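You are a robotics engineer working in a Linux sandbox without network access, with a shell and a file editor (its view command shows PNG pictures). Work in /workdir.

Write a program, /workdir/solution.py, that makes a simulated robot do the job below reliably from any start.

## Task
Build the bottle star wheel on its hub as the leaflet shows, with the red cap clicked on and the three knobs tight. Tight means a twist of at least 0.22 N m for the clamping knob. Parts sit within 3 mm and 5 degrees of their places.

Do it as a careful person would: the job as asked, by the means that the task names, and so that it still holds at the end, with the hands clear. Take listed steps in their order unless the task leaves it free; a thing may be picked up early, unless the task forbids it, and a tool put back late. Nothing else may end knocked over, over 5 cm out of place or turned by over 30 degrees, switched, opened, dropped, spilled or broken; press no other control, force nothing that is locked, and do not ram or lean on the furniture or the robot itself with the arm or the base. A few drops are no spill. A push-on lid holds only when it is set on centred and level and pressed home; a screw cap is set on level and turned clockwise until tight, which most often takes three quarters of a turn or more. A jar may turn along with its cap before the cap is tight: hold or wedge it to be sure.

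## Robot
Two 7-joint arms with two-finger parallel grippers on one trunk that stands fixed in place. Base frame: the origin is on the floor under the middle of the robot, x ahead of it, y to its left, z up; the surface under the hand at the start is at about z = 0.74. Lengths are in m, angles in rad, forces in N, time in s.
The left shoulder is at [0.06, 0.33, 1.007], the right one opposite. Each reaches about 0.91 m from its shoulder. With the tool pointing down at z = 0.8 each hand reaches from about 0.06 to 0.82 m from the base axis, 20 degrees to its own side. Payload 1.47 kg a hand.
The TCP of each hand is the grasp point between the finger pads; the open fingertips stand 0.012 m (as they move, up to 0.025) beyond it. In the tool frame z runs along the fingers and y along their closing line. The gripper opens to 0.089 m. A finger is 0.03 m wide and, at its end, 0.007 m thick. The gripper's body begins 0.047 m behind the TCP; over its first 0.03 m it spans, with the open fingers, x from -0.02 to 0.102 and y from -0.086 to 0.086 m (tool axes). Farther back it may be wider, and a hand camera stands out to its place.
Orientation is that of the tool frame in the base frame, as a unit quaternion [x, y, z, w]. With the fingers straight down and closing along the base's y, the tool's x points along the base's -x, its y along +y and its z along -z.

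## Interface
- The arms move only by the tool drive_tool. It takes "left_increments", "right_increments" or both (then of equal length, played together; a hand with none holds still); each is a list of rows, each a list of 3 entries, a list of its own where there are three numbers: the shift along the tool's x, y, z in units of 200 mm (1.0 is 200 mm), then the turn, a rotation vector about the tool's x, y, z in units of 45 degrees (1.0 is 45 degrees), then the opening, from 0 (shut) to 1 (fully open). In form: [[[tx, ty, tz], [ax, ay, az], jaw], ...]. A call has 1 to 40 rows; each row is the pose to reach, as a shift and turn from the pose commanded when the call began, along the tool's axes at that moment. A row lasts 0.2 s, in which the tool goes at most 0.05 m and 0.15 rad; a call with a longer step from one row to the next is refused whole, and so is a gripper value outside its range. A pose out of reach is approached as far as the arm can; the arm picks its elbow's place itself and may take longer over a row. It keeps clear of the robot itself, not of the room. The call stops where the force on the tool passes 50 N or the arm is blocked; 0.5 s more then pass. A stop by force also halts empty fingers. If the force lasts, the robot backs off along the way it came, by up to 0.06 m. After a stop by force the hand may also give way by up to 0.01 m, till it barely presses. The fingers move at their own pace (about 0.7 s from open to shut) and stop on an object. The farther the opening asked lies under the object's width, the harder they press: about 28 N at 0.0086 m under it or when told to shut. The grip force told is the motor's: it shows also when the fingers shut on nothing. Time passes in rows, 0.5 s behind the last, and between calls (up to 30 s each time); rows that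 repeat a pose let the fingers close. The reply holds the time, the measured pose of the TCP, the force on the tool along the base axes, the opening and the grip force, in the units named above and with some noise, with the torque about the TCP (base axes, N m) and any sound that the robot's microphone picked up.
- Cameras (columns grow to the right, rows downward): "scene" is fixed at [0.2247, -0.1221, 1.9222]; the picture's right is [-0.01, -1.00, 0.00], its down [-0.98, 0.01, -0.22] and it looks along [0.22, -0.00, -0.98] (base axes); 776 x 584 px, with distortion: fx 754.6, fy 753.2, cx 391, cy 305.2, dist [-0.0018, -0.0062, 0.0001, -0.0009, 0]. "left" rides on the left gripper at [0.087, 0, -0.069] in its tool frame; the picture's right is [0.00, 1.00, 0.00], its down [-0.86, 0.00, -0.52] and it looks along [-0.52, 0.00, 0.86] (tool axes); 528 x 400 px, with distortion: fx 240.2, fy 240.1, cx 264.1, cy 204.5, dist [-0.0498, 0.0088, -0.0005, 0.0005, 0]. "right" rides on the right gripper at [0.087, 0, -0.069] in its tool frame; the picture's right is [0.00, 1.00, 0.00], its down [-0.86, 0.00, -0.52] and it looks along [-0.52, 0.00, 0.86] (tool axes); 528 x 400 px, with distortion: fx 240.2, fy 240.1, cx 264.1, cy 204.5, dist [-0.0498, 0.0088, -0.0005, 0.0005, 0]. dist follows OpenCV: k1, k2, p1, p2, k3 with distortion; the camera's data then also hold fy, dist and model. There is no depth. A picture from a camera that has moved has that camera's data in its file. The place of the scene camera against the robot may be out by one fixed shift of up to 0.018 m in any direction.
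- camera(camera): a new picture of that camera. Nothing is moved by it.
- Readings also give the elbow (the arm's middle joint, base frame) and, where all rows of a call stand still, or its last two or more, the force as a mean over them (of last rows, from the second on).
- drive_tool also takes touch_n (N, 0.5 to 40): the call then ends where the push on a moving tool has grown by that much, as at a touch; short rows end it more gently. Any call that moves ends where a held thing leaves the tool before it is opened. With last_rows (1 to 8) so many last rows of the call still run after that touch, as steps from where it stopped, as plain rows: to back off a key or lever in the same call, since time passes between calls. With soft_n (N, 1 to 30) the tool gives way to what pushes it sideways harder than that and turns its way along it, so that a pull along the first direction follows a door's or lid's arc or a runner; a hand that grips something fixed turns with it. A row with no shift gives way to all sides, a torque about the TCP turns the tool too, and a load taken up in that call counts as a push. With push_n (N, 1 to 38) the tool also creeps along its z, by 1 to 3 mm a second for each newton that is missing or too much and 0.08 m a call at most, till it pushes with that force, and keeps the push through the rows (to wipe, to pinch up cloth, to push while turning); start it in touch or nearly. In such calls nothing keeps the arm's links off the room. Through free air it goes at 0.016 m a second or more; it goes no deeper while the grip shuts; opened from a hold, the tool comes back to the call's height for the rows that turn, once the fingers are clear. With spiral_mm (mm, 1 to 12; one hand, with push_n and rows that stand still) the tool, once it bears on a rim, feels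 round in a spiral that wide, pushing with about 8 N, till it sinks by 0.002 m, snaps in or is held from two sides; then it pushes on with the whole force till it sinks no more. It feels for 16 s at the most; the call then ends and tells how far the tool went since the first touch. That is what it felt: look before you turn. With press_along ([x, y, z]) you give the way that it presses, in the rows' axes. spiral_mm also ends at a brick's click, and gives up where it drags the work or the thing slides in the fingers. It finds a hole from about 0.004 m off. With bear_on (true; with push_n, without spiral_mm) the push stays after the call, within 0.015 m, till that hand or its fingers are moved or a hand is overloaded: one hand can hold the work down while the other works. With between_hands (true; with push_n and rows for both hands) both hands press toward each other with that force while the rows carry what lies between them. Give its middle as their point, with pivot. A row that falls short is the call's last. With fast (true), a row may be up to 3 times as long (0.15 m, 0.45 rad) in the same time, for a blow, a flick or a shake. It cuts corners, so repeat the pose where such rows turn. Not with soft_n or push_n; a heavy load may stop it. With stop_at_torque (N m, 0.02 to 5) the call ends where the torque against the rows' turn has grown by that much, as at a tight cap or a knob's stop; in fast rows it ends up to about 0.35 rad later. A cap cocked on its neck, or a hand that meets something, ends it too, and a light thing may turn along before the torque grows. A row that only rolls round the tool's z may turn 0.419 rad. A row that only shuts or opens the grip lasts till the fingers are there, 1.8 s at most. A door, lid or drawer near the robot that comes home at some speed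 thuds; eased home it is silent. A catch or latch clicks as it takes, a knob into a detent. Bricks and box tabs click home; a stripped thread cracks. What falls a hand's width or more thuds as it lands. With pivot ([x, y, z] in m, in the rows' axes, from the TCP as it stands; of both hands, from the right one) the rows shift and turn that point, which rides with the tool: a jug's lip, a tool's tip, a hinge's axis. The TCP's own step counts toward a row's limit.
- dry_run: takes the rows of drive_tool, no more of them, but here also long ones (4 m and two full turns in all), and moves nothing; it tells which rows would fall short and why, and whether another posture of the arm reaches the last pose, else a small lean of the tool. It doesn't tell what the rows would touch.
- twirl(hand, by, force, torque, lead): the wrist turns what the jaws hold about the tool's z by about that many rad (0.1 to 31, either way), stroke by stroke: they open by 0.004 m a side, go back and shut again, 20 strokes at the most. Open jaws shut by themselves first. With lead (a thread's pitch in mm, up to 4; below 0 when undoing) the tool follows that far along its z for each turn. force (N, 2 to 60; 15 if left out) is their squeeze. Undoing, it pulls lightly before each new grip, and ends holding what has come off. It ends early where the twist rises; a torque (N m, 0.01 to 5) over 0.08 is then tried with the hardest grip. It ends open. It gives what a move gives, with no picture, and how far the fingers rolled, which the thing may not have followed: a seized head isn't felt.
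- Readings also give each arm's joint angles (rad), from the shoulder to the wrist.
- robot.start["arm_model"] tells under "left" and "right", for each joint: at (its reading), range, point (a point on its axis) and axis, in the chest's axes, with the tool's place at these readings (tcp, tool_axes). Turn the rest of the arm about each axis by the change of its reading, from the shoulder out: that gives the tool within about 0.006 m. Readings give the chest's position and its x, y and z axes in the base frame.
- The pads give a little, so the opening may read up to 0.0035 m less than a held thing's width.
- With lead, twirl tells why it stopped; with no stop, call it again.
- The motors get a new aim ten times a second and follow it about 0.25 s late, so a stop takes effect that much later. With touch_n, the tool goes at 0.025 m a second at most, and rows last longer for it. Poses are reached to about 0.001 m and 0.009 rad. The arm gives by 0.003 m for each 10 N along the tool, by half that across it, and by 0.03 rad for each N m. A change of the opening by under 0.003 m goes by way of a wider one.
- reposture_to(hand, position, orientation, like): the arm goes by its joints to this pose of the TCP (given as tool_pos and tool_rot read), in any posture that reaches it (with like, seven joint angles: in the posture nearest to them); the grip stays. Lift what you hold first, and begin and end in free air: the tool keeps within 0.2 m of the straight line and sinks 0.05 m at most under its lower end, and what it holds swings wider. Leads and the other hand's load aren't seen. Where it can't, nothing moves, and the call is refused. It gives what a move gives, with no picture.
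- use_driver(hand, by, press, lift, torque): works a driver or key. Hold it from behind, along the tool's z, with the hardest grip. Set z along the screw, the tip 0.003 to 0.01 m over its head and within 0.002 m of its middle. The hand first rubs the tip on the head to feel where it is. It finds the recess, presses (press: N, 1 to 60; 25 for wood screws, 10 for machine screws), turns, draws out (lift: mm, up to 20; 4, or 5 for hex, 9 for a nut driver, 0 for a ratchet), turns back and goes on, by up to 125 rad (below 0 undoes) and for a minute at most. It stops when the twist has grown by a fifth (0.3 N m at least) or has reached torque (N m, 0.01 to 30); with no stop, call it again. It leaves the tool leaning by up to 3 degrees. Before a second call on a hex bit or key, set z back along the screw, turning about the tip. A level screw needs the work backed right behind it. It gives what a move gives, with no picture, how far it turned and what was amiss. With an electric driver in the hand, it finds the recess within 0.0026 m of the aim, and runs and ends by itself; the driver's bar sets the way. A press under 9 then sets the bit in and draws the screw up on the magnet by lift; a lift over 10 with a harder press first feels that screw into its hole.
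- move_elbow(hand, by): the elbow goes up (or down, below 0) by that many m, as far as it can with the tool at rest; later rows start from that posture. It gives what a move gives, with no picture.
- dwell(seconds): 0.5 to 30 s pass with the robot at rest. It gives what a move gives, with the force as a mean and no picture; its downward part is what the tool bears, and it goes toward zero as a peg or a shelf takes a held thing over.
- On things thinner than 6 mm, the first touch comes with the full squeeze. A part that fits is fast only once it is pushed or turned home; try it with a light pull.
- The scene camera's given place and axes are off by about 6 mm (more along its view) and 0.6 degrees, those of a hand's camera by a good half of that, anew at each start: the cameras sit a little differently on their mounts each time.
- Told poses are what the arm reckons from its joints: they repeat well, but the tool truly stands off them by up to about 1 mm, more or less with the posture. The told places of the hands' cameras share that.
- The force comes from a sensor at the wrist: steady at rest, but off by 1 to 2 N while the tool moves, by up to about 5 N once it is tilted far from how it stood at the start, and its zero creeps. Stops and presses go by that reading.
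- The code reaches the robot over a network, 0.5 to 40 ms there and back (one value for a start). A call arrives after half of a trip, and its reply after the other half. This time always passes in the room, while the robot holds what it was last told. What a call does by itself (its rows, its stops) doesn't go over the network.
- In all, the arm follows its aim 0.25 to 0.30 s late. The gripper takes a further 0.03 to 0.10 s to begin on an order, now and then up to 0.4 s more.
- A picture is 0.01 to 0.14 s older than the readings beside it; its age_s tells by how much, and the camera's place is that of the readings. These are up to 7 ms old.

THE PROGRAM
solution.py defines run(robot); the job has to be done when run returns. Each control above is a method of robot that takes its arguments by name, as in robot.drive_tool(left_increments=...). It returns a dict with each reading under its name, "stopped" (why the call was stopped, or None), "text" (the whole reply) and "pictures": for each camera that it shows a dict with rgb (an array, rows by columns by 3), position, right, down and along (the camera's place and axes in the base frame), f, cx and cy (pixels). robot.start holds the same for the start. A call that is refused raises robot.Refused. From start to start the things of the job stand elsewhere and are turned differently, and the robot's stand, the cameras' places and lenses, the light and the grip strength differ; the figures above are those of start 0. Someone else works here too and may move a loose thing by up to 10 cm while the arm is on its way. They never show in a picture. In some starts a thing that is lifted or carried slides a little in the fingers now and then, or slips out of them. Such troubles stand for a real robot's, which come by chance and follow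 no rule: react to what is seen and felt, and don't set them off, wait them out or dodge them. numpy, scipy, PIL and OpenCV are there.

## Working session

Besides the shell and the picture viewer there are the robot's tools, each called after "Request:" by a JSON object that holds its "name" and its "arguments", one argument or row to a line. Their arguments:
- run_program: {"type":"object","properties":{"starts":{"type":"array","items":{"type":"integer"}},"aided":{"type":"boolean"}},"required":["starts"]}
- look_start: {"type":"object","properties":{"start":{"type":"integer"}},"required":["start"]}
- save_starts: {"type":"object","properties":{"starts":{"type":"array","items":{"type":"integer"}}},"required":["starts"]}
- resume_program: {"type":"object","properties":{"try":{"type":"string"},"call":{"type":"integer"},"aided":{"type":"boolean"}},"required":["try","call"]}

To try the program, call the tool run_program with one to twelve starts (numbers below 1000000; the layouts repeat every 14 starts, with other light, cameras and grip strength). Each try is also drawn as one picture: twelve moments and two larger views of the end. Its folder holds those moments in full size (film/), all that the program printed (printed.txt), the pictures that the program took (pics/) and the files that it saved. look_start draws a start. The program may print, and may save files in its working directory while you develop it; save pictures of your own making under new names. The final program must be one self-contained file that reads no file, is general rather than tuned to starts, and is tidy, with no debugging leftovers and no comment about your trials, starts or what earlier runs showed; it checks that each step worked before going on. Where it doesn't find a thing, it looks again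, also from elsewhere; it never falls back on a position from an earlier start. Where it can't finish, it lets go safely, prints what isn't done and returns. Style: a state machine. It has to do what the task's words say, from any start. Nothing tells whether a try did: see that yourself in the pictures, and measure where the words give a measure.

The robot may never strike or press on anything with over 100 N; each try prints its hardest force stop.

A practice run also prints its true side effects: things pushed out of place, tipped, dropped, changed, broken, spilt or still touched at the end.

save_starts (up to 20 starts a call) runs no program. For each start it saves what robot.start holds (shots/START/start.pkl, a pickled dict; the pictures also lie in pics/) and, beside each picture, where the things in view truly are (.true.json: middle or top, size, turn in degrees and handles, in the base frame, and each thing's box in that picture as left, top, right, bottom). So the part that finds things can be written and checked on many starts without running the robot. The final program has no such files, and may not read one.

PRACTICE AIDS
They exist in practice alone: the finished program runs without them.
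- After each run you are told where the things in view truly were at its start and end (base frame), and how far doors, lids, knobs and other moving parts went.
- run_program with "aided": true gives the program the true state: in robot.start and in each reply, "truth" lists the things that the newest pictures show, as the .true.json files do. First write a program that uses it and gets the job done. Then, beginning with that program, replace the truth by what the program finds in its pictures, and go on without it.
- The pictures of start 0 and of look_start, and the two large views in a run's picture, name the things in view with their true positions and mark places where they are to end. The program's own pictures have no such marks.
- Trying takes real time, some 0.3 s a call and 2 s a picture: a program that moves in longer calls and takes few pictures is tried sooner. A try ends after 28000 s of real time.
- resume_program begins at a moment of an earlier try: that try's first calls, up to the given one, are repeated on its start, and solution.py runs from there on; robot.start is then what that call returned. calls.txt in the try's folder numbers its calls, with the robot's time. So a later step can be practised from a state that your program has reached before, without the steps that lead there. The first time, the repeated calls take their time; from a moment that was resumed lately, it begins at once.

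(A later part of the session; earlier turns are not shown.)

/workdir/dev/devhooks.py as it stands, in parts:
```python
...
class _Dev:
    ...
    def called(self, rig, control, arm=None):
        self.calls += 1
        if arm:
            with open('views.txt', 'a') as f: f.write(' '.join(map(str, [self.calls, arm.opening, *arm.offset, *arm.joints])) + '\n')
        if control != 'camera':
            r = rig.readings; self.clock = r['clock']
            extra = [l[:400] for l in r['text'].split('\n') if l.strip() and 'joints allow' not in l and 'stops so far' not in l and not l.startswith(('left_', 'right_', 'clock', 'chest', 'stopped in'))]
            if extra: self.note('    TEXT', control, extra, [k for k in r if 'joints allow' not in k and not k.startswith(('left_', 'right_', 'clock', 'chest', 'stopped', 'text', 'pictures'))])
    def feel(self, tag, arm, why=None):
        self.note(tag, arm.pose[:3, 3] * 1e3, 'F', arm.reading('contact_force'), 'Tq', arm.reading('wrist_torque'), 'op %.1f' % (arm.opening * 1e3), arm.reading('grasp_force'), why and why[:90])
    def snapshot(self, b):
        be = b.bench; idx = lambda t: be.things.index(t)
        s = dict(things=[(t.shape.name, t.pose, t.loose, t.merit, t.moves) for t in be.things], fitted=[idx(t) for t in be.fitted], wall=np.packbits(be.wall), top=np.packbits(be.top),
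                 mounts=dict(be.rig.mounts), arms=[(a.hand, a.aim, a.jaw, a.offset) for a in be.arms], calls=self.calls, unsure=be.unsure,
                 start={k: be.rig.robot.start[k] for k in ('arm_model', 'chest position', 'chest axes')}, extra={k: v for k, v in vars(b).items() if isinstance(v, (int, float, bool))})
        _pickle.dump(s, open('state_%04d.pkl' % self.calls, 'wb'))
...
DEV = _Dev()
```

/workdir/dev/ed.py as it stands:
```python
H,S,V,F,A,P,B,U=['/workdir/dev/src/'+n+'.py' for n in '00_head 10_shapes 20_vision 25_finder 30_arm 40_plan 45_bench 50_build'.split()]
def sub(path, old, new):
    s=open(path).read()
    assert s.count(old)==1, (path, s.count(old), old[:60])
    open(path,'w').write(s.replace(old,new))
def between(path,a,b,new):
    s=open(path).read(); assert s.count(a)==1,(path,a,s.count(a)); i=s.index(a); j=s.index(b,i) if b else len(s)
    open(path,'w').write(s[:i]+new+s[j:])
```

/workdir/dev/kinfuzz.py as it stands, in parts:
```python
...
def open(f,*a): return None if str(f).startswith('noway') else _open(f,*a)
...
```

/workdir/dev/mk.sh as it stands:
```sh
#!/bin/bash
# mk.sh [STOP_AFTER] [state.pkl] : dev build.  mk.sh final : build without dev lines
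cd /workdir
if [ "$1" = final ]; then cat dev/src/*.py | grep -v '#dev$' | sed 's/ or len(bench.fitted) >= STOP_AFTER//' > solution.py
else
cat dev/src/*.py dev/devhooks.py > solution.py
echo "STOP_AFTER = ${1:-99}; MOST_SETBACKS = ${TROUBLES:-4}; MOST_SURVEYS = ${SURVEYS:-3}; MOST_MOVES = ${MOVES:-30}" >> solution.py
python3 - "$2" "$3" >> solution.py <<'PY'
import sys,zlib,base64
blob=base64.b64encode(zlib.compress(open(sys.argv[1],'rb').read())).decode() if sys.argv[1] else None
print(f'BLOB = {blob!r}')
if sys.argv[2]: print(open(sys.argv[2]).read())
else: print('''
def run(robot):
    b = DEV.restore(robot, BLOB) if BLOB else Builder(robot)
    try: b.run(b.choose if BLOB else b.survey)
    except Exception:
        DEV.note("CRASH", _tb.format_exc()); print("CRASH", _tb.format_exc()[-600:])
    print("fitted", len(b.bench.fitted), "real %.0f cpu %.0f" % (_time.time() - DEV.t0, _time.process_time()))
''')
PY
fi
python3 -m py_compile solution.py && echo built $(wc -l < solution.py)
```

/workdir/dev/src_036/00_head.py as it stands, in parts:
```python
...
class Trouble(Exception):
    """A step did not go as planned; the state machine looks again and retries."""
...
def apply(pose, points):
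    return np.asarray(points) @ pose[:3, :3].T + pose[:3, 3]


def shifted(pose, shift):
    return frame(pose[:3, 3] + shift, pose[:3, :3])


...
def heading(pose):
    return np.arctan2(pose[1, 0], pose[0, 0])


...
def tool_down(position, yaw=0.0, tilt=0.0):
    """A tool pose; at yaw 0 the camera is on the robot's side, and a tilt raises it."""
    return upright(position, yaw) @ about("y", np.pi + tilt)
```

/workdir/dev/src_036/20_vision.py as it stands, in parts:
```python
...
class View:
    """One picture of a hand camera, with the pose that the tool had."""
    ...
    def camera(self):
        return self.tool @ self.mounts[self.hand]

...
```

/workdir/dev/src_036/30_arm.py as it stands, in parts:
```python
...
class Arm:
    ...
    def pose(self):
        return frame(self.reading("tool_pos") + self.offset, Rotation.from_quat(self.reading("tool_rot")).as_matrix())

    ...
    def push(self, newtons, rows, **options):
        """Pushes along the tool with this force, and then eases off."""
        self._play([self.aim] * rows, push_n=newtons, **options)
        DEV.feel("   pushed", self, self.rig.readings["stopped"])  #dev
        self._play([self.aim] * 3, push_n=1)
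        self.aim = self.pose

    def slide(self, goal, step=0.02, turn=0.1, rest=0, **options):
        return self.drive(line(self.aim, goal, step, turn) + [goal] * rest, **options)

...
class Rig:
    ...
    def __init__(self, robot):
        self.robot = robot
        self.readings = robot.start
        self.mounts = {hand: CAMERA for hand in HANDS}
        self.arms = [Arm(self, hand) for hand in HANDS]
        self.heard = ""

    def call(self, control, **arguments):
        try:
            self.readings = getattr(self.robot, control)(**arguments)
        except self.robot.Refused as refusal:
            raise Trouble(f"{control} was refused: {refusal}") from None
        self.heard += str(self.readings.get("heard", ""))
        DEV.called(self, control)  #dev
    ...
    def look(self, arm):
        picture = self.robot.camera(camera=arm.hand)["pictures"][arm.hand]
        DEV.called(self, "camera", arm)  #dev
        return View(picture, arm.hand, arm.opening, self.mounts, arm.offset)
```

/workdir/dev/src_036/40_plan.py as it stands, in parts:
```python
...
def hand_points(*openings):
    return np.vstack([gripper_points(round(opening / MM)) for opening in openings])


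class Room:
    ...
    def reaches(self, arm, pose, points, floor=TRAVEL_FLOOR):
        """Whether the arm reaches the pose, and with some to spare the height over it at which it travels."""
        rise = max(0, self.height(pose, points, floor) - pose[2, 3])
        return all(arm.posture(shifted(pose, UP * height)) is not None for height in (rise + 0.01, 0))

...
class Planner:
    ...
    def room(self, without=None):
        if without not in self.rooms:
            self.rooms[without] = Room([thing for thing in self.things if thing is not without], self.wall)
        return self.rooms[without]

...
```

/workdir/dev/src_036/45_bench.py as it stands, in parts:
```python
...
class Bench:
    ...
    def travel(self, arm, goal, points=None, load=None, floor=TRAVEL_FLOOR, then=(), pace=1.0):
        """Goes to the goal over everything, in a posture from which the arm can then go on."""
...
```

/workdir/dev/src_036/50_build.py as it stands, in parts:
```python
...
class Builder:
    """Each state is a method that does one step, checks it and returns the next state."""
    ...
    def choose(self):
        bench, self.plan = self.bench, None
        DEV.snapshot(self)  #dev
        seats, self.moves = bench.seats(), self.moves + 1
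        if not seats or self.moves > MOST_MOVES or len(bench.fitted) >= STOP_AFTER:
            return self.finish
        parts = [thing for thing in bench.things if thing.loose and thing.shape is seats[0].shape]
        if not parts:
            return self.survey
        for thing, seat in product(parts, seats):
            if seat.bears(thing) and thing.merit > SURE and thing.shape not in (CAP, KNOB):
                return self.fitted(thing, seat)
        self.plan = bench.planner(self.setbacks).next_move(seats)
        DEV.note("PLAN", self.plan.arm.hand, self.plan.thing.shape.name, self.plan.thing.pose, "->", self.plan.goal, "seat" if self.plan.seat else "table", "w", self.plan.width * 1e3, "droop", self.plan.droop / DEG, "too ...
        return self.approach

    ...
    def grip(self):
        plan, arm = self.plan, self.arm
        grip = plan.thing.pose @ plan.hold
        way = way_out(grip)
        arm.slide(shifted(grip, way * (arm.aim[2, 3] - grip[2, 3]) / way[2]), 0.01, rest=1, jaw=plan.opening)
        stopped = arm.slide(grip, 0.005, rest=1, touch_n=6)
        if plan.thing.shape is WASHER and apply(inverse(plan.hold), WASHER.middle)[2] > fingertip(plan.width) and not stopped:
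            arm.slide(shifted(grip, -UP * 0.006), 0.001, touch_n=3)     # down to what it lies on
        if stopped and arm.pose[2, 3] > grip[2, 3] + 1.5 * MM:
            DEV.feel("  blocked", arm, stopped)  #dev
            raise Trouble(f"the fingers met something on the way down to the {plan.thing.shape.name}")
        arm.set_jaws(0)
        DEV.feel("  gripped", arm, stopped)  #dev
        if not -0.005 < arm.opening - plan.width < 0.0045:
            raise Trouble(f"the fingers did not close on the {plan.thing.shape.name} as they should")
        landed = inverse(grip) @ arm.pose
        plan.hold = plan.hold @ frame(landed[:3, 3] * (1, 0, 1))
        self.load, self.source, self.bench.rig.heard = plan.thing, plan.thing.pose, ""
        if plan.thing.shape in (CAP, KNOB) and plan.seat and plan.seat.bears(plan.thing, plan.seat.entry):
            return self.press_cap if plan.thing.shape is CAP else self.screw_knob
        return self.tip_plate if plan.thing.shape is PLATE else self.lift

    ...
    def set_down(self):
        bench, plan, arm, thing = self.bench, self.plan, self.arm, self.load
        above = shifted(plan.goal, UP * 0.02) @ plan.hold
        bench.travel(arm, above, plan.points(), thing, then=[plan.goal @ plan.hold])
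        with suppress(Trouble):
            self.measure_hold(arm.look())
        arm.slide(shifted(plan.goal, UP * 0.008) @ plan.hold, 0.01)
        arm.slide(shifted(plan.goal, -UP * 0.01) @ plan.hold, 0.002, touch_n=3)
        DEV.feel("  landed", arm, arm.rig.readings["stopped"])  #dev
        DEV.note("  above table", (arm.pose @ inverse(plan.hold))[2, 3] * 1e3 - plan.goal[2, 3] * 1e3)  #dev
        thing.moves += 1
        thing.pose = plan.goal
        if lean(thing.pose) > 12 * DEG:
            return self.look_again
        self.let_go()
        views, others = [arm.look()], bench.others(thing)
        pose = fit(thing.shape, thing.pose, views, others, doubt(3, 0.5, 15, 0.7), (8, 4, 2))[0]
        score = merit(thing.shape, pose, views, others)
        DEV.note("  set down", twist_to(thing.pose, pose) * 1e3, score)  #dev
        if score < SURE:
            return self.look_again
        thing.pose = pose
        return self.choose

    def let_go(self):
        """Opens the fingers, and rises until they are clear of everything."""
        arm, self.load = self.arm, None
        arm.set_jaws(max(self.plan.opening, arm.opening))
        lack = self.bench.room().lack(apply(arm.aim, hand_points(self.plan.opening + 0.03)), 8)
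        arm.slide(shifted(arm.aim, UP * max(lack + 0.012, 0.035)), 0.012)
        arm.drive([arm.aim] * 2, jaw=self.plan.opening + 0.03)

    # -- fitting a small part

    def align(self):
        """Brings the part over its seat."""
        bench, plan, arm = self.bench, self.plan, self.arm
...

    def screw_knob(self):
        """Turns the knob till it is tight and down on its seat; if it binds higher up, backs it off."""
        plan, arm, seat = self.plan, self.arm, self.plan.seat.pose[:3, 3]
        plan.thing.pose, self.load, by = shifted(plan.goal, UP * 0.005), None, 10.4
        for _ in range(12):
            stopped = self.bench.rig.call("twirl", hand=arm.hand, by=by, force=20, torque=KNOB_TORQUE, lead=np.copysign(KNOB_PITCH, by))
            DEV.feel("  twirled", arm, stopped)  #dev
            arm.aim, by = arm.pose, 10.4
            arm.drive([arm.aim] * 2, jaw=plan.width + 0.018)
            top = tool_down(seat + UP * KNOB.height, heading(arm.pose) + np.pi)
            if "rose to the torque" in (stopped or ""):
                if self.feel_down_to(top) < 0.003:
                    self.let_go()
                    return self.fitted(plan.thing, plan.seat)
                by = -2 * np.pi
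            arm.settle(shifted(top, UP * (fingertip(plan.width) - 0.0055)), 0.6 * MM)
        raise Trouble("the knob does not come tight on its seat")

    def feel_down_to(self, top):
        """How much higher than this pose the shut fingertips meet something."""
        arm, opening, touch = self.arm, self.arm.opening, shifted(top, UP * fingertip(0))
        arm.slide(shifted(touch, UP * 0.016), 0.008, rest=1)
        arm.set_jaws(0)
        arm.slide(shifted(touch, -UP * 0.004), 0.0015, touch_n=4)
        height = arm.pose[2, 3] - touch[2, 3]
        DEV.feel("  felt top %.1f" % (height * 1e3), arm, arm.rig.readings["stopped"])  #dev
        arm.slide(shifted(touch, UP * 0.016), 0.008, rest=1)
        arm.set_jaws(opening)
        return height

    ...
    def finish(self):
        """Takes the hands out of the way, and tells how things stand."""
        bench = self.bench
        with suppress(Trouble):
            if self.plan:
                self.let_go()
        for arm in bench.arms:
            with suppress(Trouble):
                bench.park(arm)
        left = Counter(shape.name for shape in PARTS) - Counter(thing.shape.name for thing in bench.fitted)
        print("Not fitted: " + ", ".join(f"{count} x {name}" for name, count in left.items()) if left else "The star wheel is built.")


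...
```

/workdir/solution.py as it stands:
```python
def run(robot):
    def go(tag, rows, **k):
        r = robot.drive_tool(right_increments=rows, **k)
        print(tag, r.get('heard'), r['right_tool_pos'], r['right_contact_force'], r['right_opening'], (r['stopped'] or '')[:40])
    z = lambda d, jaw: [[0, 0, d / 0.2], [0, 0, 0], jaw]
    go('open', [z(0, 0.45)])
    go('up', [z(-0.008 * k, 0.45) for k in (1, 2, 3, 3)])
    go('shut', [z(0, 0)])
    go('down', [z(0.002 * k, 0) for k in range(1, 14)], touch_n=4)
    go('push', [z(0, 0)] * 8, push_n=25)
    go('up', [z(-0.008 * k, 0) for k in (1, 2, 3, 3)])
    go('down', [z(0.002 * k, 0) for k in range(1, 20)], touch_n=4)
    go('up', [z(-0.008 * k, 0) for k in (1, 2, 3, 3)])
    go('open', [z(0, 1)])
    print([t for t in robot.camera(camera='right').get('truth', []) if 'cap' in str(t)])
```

```bash
cd /workdir; grep -B3 -A3 "heard: pop" runs/017_start20/log.txt | cut -c1-150; cat > /tmp/e.py <<'EOF'
exec(open('dev/ed.py').read())
sub(A, """        self.heard = ""

""", """        self.heard = ""

    @property
    def snapped(self):
        \"\"\"Whether the cap was heard to snap on, and not to pop off since.\"\"\"
        return self.heard.rfind("snap") > self.heard.rfind("pop")

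""")
sub(A, """        picture = self.robot.camera(camera=arm.hand)["pictures"][arm.hand]
        DEV.called(self, "camera", arm)  #dev
        return View(picture, arm.hand, arm.opening, self.mounts, arm.offset)
""", """        reply = self.robot.camera(camera=arm.hand)
        self.heard += str(reply.get("heard", ""))
        DEV.called(self, "camera", arm)  #dev
        return View(reply["pictures"][arm.hand], arm.hand, arm.opening, self.mounts, arm.offset)
""")
sub(U, """        if not seats or self.moves > MOST_MOVES or len(bench.fitted) >= STOP_AFTER:
            return self.finish
""", """        if any(thing.shape is CAP for thing in bench.fitted) and not bench.rig.snapped:
            return self.click_cap
        if not seats or self.moves > MOST_MOVES or len(bench.fitted) >= STOP_AFTER:
            return self.finish
""")
sub(U, """        self.load, self.source, self.bench.rig.heard = plan.thing, plan.thing.pose, ""
""", """        self.load, self.source = plan.thing, plan.thing.pose
""")
between(U, """        self.let_go()
        return self.check

    def press_cap""", """    def screw_knob""", '''        self.let_go()
        return self.click_cap if self.plan.thing.shape is CAP else self.check

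    def press_cap(self):
        self.arm.push(25, 8)
        return self.release

    def click_cap(self):
        """A cap that is held may pop up again as the hand eases off, so the shut fingertips press it last."""
        bench, arm = self.bench, self.arm
        cap = next(thing for thing in bench.things if thing.shape is CAP)
        tops = [tool_down(apply(cap.pose, UP * CAP.height), heading(arm.pose) + np.pi + turn * DEG)
                for turn in (0, 45, -45, 90, -90, 180)]
        top = next((top for top in tops if bench.room().reaches(arm, top, hand_points(0))), tops[0])
        bench.travel(arm, shifted(top, UP * 0.06), then=[top])
        for newtons in (25, 35):
            self.feel_down_to(top, newtons)
            if bench.rig.snapped:
                return self.check if cap.loose else self.choose
        raise Trouble("the red cap did not click on")

''')
sub(U, '''    def feel_down_to(self, top):
        """How much higher than this pose the shut fingertips meet something."""
''', '''    def feel_down_to(self, top, newtons=0):
        """How much higher than this pose the shut fingertips meet something; they press on it with this force."""
''')
sub(U, """        arm.slide(shifted(touch, -UP * 0.004), 0.0015, touch_n=4)
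        height = arm.pose[2, 3] - touch[2, 3]
""", """        arm.slide(shifted(touch, -UP * 0.004), 0.0015, touch_n=4)
        height = arm.pose[2, 3] - touch[2, 3]
        if newtons:
            arm.push(newtons, 8)
""")
sub(U, """        left = Counter(shape.name for shape in PARTS) - Counter(thing.shape.name for thing in bench.fitted)
""", """        done = [thing.shape.name for thing in bench.fitted if thing.shape is not CAP or bench.rig.snapped]
        left = Counter(shape.name for shape in PARTS) - Counter(done)
""")
EOF
python3 /tmp/e.py; sed -i 's/extra={k: v/heard=be.rig.heard, extra={k: v/; s/vars(b).update(s\[.extra.\]);/vars(b).update(s["extra"]); be.rig.heard = s.get("heard", "snap" if len(be.fitted) > 12 else "");/' dev/devhooks.py; cat > dev/x_cap.py <<'EOF'
# the held cap is never pushed, and a pop is feigned after the last knob
def run(robot):
    b = Builder(robot); Builder.press_cap = lambda self: self.release
    fitted = Builder.fitted
    def f(self, thing, seat):
        nxt = fitted(self, thing, seat)
        if len(self.bench.fitted) == 19:
            self.bench.rig.heard += "pop"; feel = Builder.feel_down_to
            def g(s, top, n=0):
                h = feel(s, top, n); s.bench.rig.heard += "snap"; return h
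            Builder.feel_down_to = g
        return nxt
    if robot.start["right_tool_pos"][0] > 0: Builder.fitted = f
    b.run(b.survey)
EOF
TROUBLES=6 SURVEYS=5 dev/mk.sh 99 '' dev/x_cap.py
```

```text
520 822 == press_cap
521 824     TEXT drive_tool ['heard: snap'] ['heard']
521 824    pushed [ 581.89 -198.69 874.28] F [-10.2 -2.4 26.2] Tq [-0.08 0.26 -0.04] op 29.6 26.1 None
522 825     TEXT drive_tool ['heard: pop'] ['heard']
522 825 == release
523 826     TEXT drive_tool ['heard: snap'] ['heard']
525 829 == check
built 2402
```

Request:
{"name": "run_program", "arguments": {
  "starts": [147,152,105]
}}

```text
start 147: the program ran to its end; ended at 1704 s after 741 calls; force stops 0; side effects: none; picture: runs/040_start147/film.png
truly, at the start (base frame, m): star plate middle [0.575, 0.22, 0.764], turned -82.0 degrees; star plate middle [0.565, -0.415, 0.759], turned 67.0 degrees; pocket pad middle [0.537, 0.389, 0.775], turned -28.0 degrees; pocket pad middle [0.392, 0.13, 0.775], turned 118.0 degrees; pocket pad middle [0.285, 0.015, 0.775], turned 42.0 degrees; pocket pad middle [0.394, 0.186, 0.775], turned 146.0 degrees; pocket pad middle [0.375, 0.201, 0.755], turned -180.0 degrees; pocket pad middle [0.367, 0.455, 0.775], turned 115.0 degrees; spacer middle [0.287, 0.246, 0.755], turned -170.0 degrees; brass washer middle [0.33, 0.033, 0.759], turned -90.0 degrees; spacer middle [0.437, -0.029, 0.755], turned -56.0 degrees; brass washer middle [0.33, -0.02, 0.759], turned -90.0 degrees; spacer middle [0.471, 0.071, 0.755], turned 128.0 degrees; brass washer middle [0.33, -0.073, 0.759], turned -90.0 degrees; clamp disc middle [0.453, -0.408, 0.75], turned -68.0 degrees; clamping knob middle [0.667, -0.092, 0.756], turned -107.0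 degrees
truly, at the end (base frame, m): star plate middle [0.53, -0.05, 0.781], turned -90.0 degrees; star plate middle [0.53, -0.05, 0.823], turned 89.0 degrees; pocket pad middle [0.469, -0.085, 0.81], turned -150.0 degrees; pocket pad middle [0.591, -0.016, 0.81], turned 30.0 degrees; pocket pad middle [0.531, 0.02, 0.81], turned 90.0 degrees; pocket pad middle [0.47, -0.014, 0.81], turned 149.0 degrees; pocket pad middle [0.591, -0.086, 0.81], turned -31.0 degrees; pocket pad middle [0.529, -0.12, 0.81], turned -91.0 degrees; brass washer middle [0.509, -0.086, 0.836], turned -89.0 degrees; brass washer middle [0.509, -0.013, 0.836], turned -92.0 degrees; brass washer middle [0.572, -0.05, 0.836], turned -63.0 degrees; clamp disc middle [0.53, -0.05, 0.839], turned -90.0 degrees; clamping knob middle [0.509, -0.086, 0.858], turned 25.0 degrees; clamping knob middle [0.572, -0.05, 0.858], turned -90.0 degrees; clamping knob middle [0.509, -0.014, 0.858], turned -93.0 degrees; shaft cap middle [0.53, -0.05, 0.86], turned -62.0 degrees
Setback: the red cap is not where it was.
Setback: the red cap is not where it was.
The star wheel is built.

start 152: the program ran to its end; ended at 1734 s after 773 calls; force stops 0; side effects: none; picture: runs/040_start152/film.png
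truly, at the start (base frame, m): star plate middle [0.675, 0.12, 0.764], turned -82.0 degrees; star plate middle [0.68, -0.531, 0.757], turned 143.0 degrees; pocket pad middle [0.728, 0.273, 0.775], turned -11.0 degrees; pocket pad middle [0.512, -0.07, 0.775], turned 75.0 degrees; pocket pad middle [0.502, -0.131, 0.775], turned 149.0 degrees; pocket pad middle [0.424, 0.333, 0.775], turned -62.0 degrees; pocket pad middle [0.499, 0.002, 0.775], turned -160.0 degrees; pocket pad middle [0.758, -0.093, 0.775], turned 68.0 degrees; spacer middle [0.663, 0.276, 0.755], turned 90.0 degrees; brass washer middle [0.43, -0.067, 0.759], turned -90.0 degrees; spacer middle [0.477, -0.023, 0.749], turned -87.0 degrees; brass washer middle [0.43, -0.12, 0.759], turned -90.0 degrees; spacer middle [0.655, 0.33, 0.755], turned 45.0 degrees; brass washer middle [0.43, -0.173, 0.759], turned -90.0 degrees; clamp disc middle [0.49, -0.584, 0.75], turned 71.0 degrees; clamping knob middle [0.506, 0.096, 0.76], turned -96.0 degrees
truly, at the end (base frame, m): star plate middle [0.63, -0.15, 0.781], turned -30.0 degrees; star plate middle [0.63, -0.15, 0.823], turned 150.0 degrees; pocket pad middle [0.629, -0.22, 0.81], turned -90.0 degrees; pocket pad middle [0.569, -0.114, 0.81], turned 149.0 degrees; pocket pad middle [0.69, -0.184, 0.81], turned -30.0 degrees; pocket pad middle [0.569, -0.185, 0.81], turned -150.0 degrees; pocket pad middle [0.63, -0.08, 0.81], turned 89.0 degrees; spacer middle [0.609, -0.113, 0.802], turned 85.0 degrees; brass washer middle [0.609, -0.186, 0.836], turned -93.0 degrees; brass washer middle [0.609, -0.113, 0.836], turned -83.0 degrees; brass washer middle [0.672, -0.15, 0.836], turned -95.0 degrees; clamp disc middle [0.63, -0.15, 0.839],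 turned 90.0 degrees; clamping knob middle [0.609, -0.113, 0.858], turned -152.0 degrees; clamping knob middle [0.609, -0.186, 0.858], turned -35.0 degrees; clamping knob middle [0.672, -0.15, 0.858], turned 148.0 degrees; shaft cap middle [0.63, -0.15, 0.858], turned -90.0 degrees
The star wheel is built.

start 105: the program ran to its end; ended at 1592 s after 712 calls; force stops 0; side effects: none; picture: runs/040_start105/film.png
truly, at the start (base frame, m): star plate middle [0.575, 0.22, 0.764], turned -82.0 degrees; star plate middle [0.565, -0.415, 0.759], turned 67.0 degrees; pocket pad middle [0.537, 0.389, 0.775], turned -28.0 degrees; pocket pad middle [0.392, 0.13, 0.775], turned 118.0 degrees; pocket pad middle [0.285, 0.016, 0.775], turned 42.0 degrees; pocket pad middle [0.394, 0.187, 0.775], turned 146.0 degrees; pocket pad middle [0.375, 0.201, 0.755], turned -180.0 degrees; pocket pad middle [0.366, 0.456, 0.775], turned 115.0 degrees; spacer middle [0.287, 0.246, 0.755], turned -170.0 degrees; brass washer middle [0.33, 0.033, 0.759], turned -90.0 degrees; spacer middle [0.437, -0.029, 0.755], turned -56.0 degrees; brass washer middle [0.33, -0.02, 0.759], turned -90.0 degrees; spacer middle [0.471, 0.072, 0.755], turned 128.0 degrees; brass washer middle [0.33, -0.073, 0.759], turned -90.0 degrees; clamp disc middle [0.453, -0.407, 0.75], turned -68.0 degrees; clamping knob middle [0.667, -0.092, 0.756], turned -107.0 degrees
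truly, at the end (base frame, m): star plate middle [0.53, -0.049, 0.781], turned -90.0 degrees; star plate middle [0.53, -0.05, 0.823], turned 90.0 degrees; pocket pad middle [0.469, -0.085, 0.81], turned -150.0 degrees; pocket pad middle [0.591, -0.015, 0.81], turned 30.0 degrees; pocket pad middle [0.53, 0.02, 0.81], turned 90.0 degrees; pocket pad middle [0.469, -0.015, 0.81], turned 150.0 degrees; pocket pad middle [0.59, -0.084, 0.81], turned -30.0 degrees; pocket pad middle [0.529, -0.119, 0.81], turned -90.0 degrees; brass washer middle [0.509, -0.086, 0.836], turned -121.0 degrees; brass washer middle [0.51, -0.013, 0.836], turned -97.0 degrees; brass washer middle [0.572, -0.05, 0.836], turned -65.0 degrees; clamp disc middle [0.53, -0.05, 0.839], turned -90.0 degrees; clamping knob middle [0.509, -0.086, 0.858], turned 24.0 degrees; clamping knob middle [0.572, -0.05, 0.858], turned -90.0 degrees; clamping knob middle [0.509, -0.013, 0.858], turned -93.0 degrees; shaft cap middle [0.53, -0.05, 0.858], turned -68.0 degrees
Setback: the red cap is not where it was.
The star wheel is built.
```

```bash
cd /workdir && grep -n "heard\|pushed\|felt top\|== click_cap\|CHECK red" runs/040_start147/log.txt | head -80; ls runs | tail -12
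```

```text
408:523 912 == click_cap
409:528 922     TEXT drive_tool ['heard: snap'] ['heard']
410:528 922    pushed [530.41 -50.51 891.87] F [-10.6 9.4 25.5] Tq [0.39 0.29 0.05] op 0.0 21.6 None
411:529 923   felt top 2.2 [530.11 -50.21 892.07] F [ 1.5 -1. 2. ] Tq [ 0.07 -0.02 -0.01] op 0.0 21.3 None
414:532 925   CHECK red cap [ 0. -0.17 0.15 -36.23 -17.54 -52.54] 0.728
497:628 1210   felt top 1.5 [572.41 -50.51 903.37] F [ 0.2 -0.3 -0.1] Tq [0.03 0.04 0.02] op 0.0 22.4 stopped in row 14 (left hand): the force on the tool changed by as much as was asked; the 
521:666 1421   felt top 1.6 [509.01 -13.71 903.47] F [ 0.4 -0.4 -0.3] Tq [0.05 0.07 0.02] op 0.0 22.7 stopped in row 14 (left hand): the force on the tool changed by as much as was asked; the 
559:725 1678   felt top 1.3 [509.69 -86.59 903.15] F [-0.1 0. 0.5] Tq [-0.03 0. -0.01] op 0.0 19.9 stopped in row 13 (right hand): the force on the tool changed by as much as was asked; the
561:730 1683 == click_cap
562:735 1693    pushed [530.29 -49.59 891.65] F [-10.5 -6.4 25.1] Tq [-0.36 0.45 0.01] op 0.0 22.0 None
563:736 1694   felt top 2.0 [530.39 -49.69 891.85] F [0.1 0.5 0.4] Tq [-0.09 0.01 -0.01] op 0.0 21.8 None
036_start142
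036_start147
036_start148
036_start150
036_start152
036_start153
037_start109
038_start109
039_start109
040_start105
040_start147
040_start152
```

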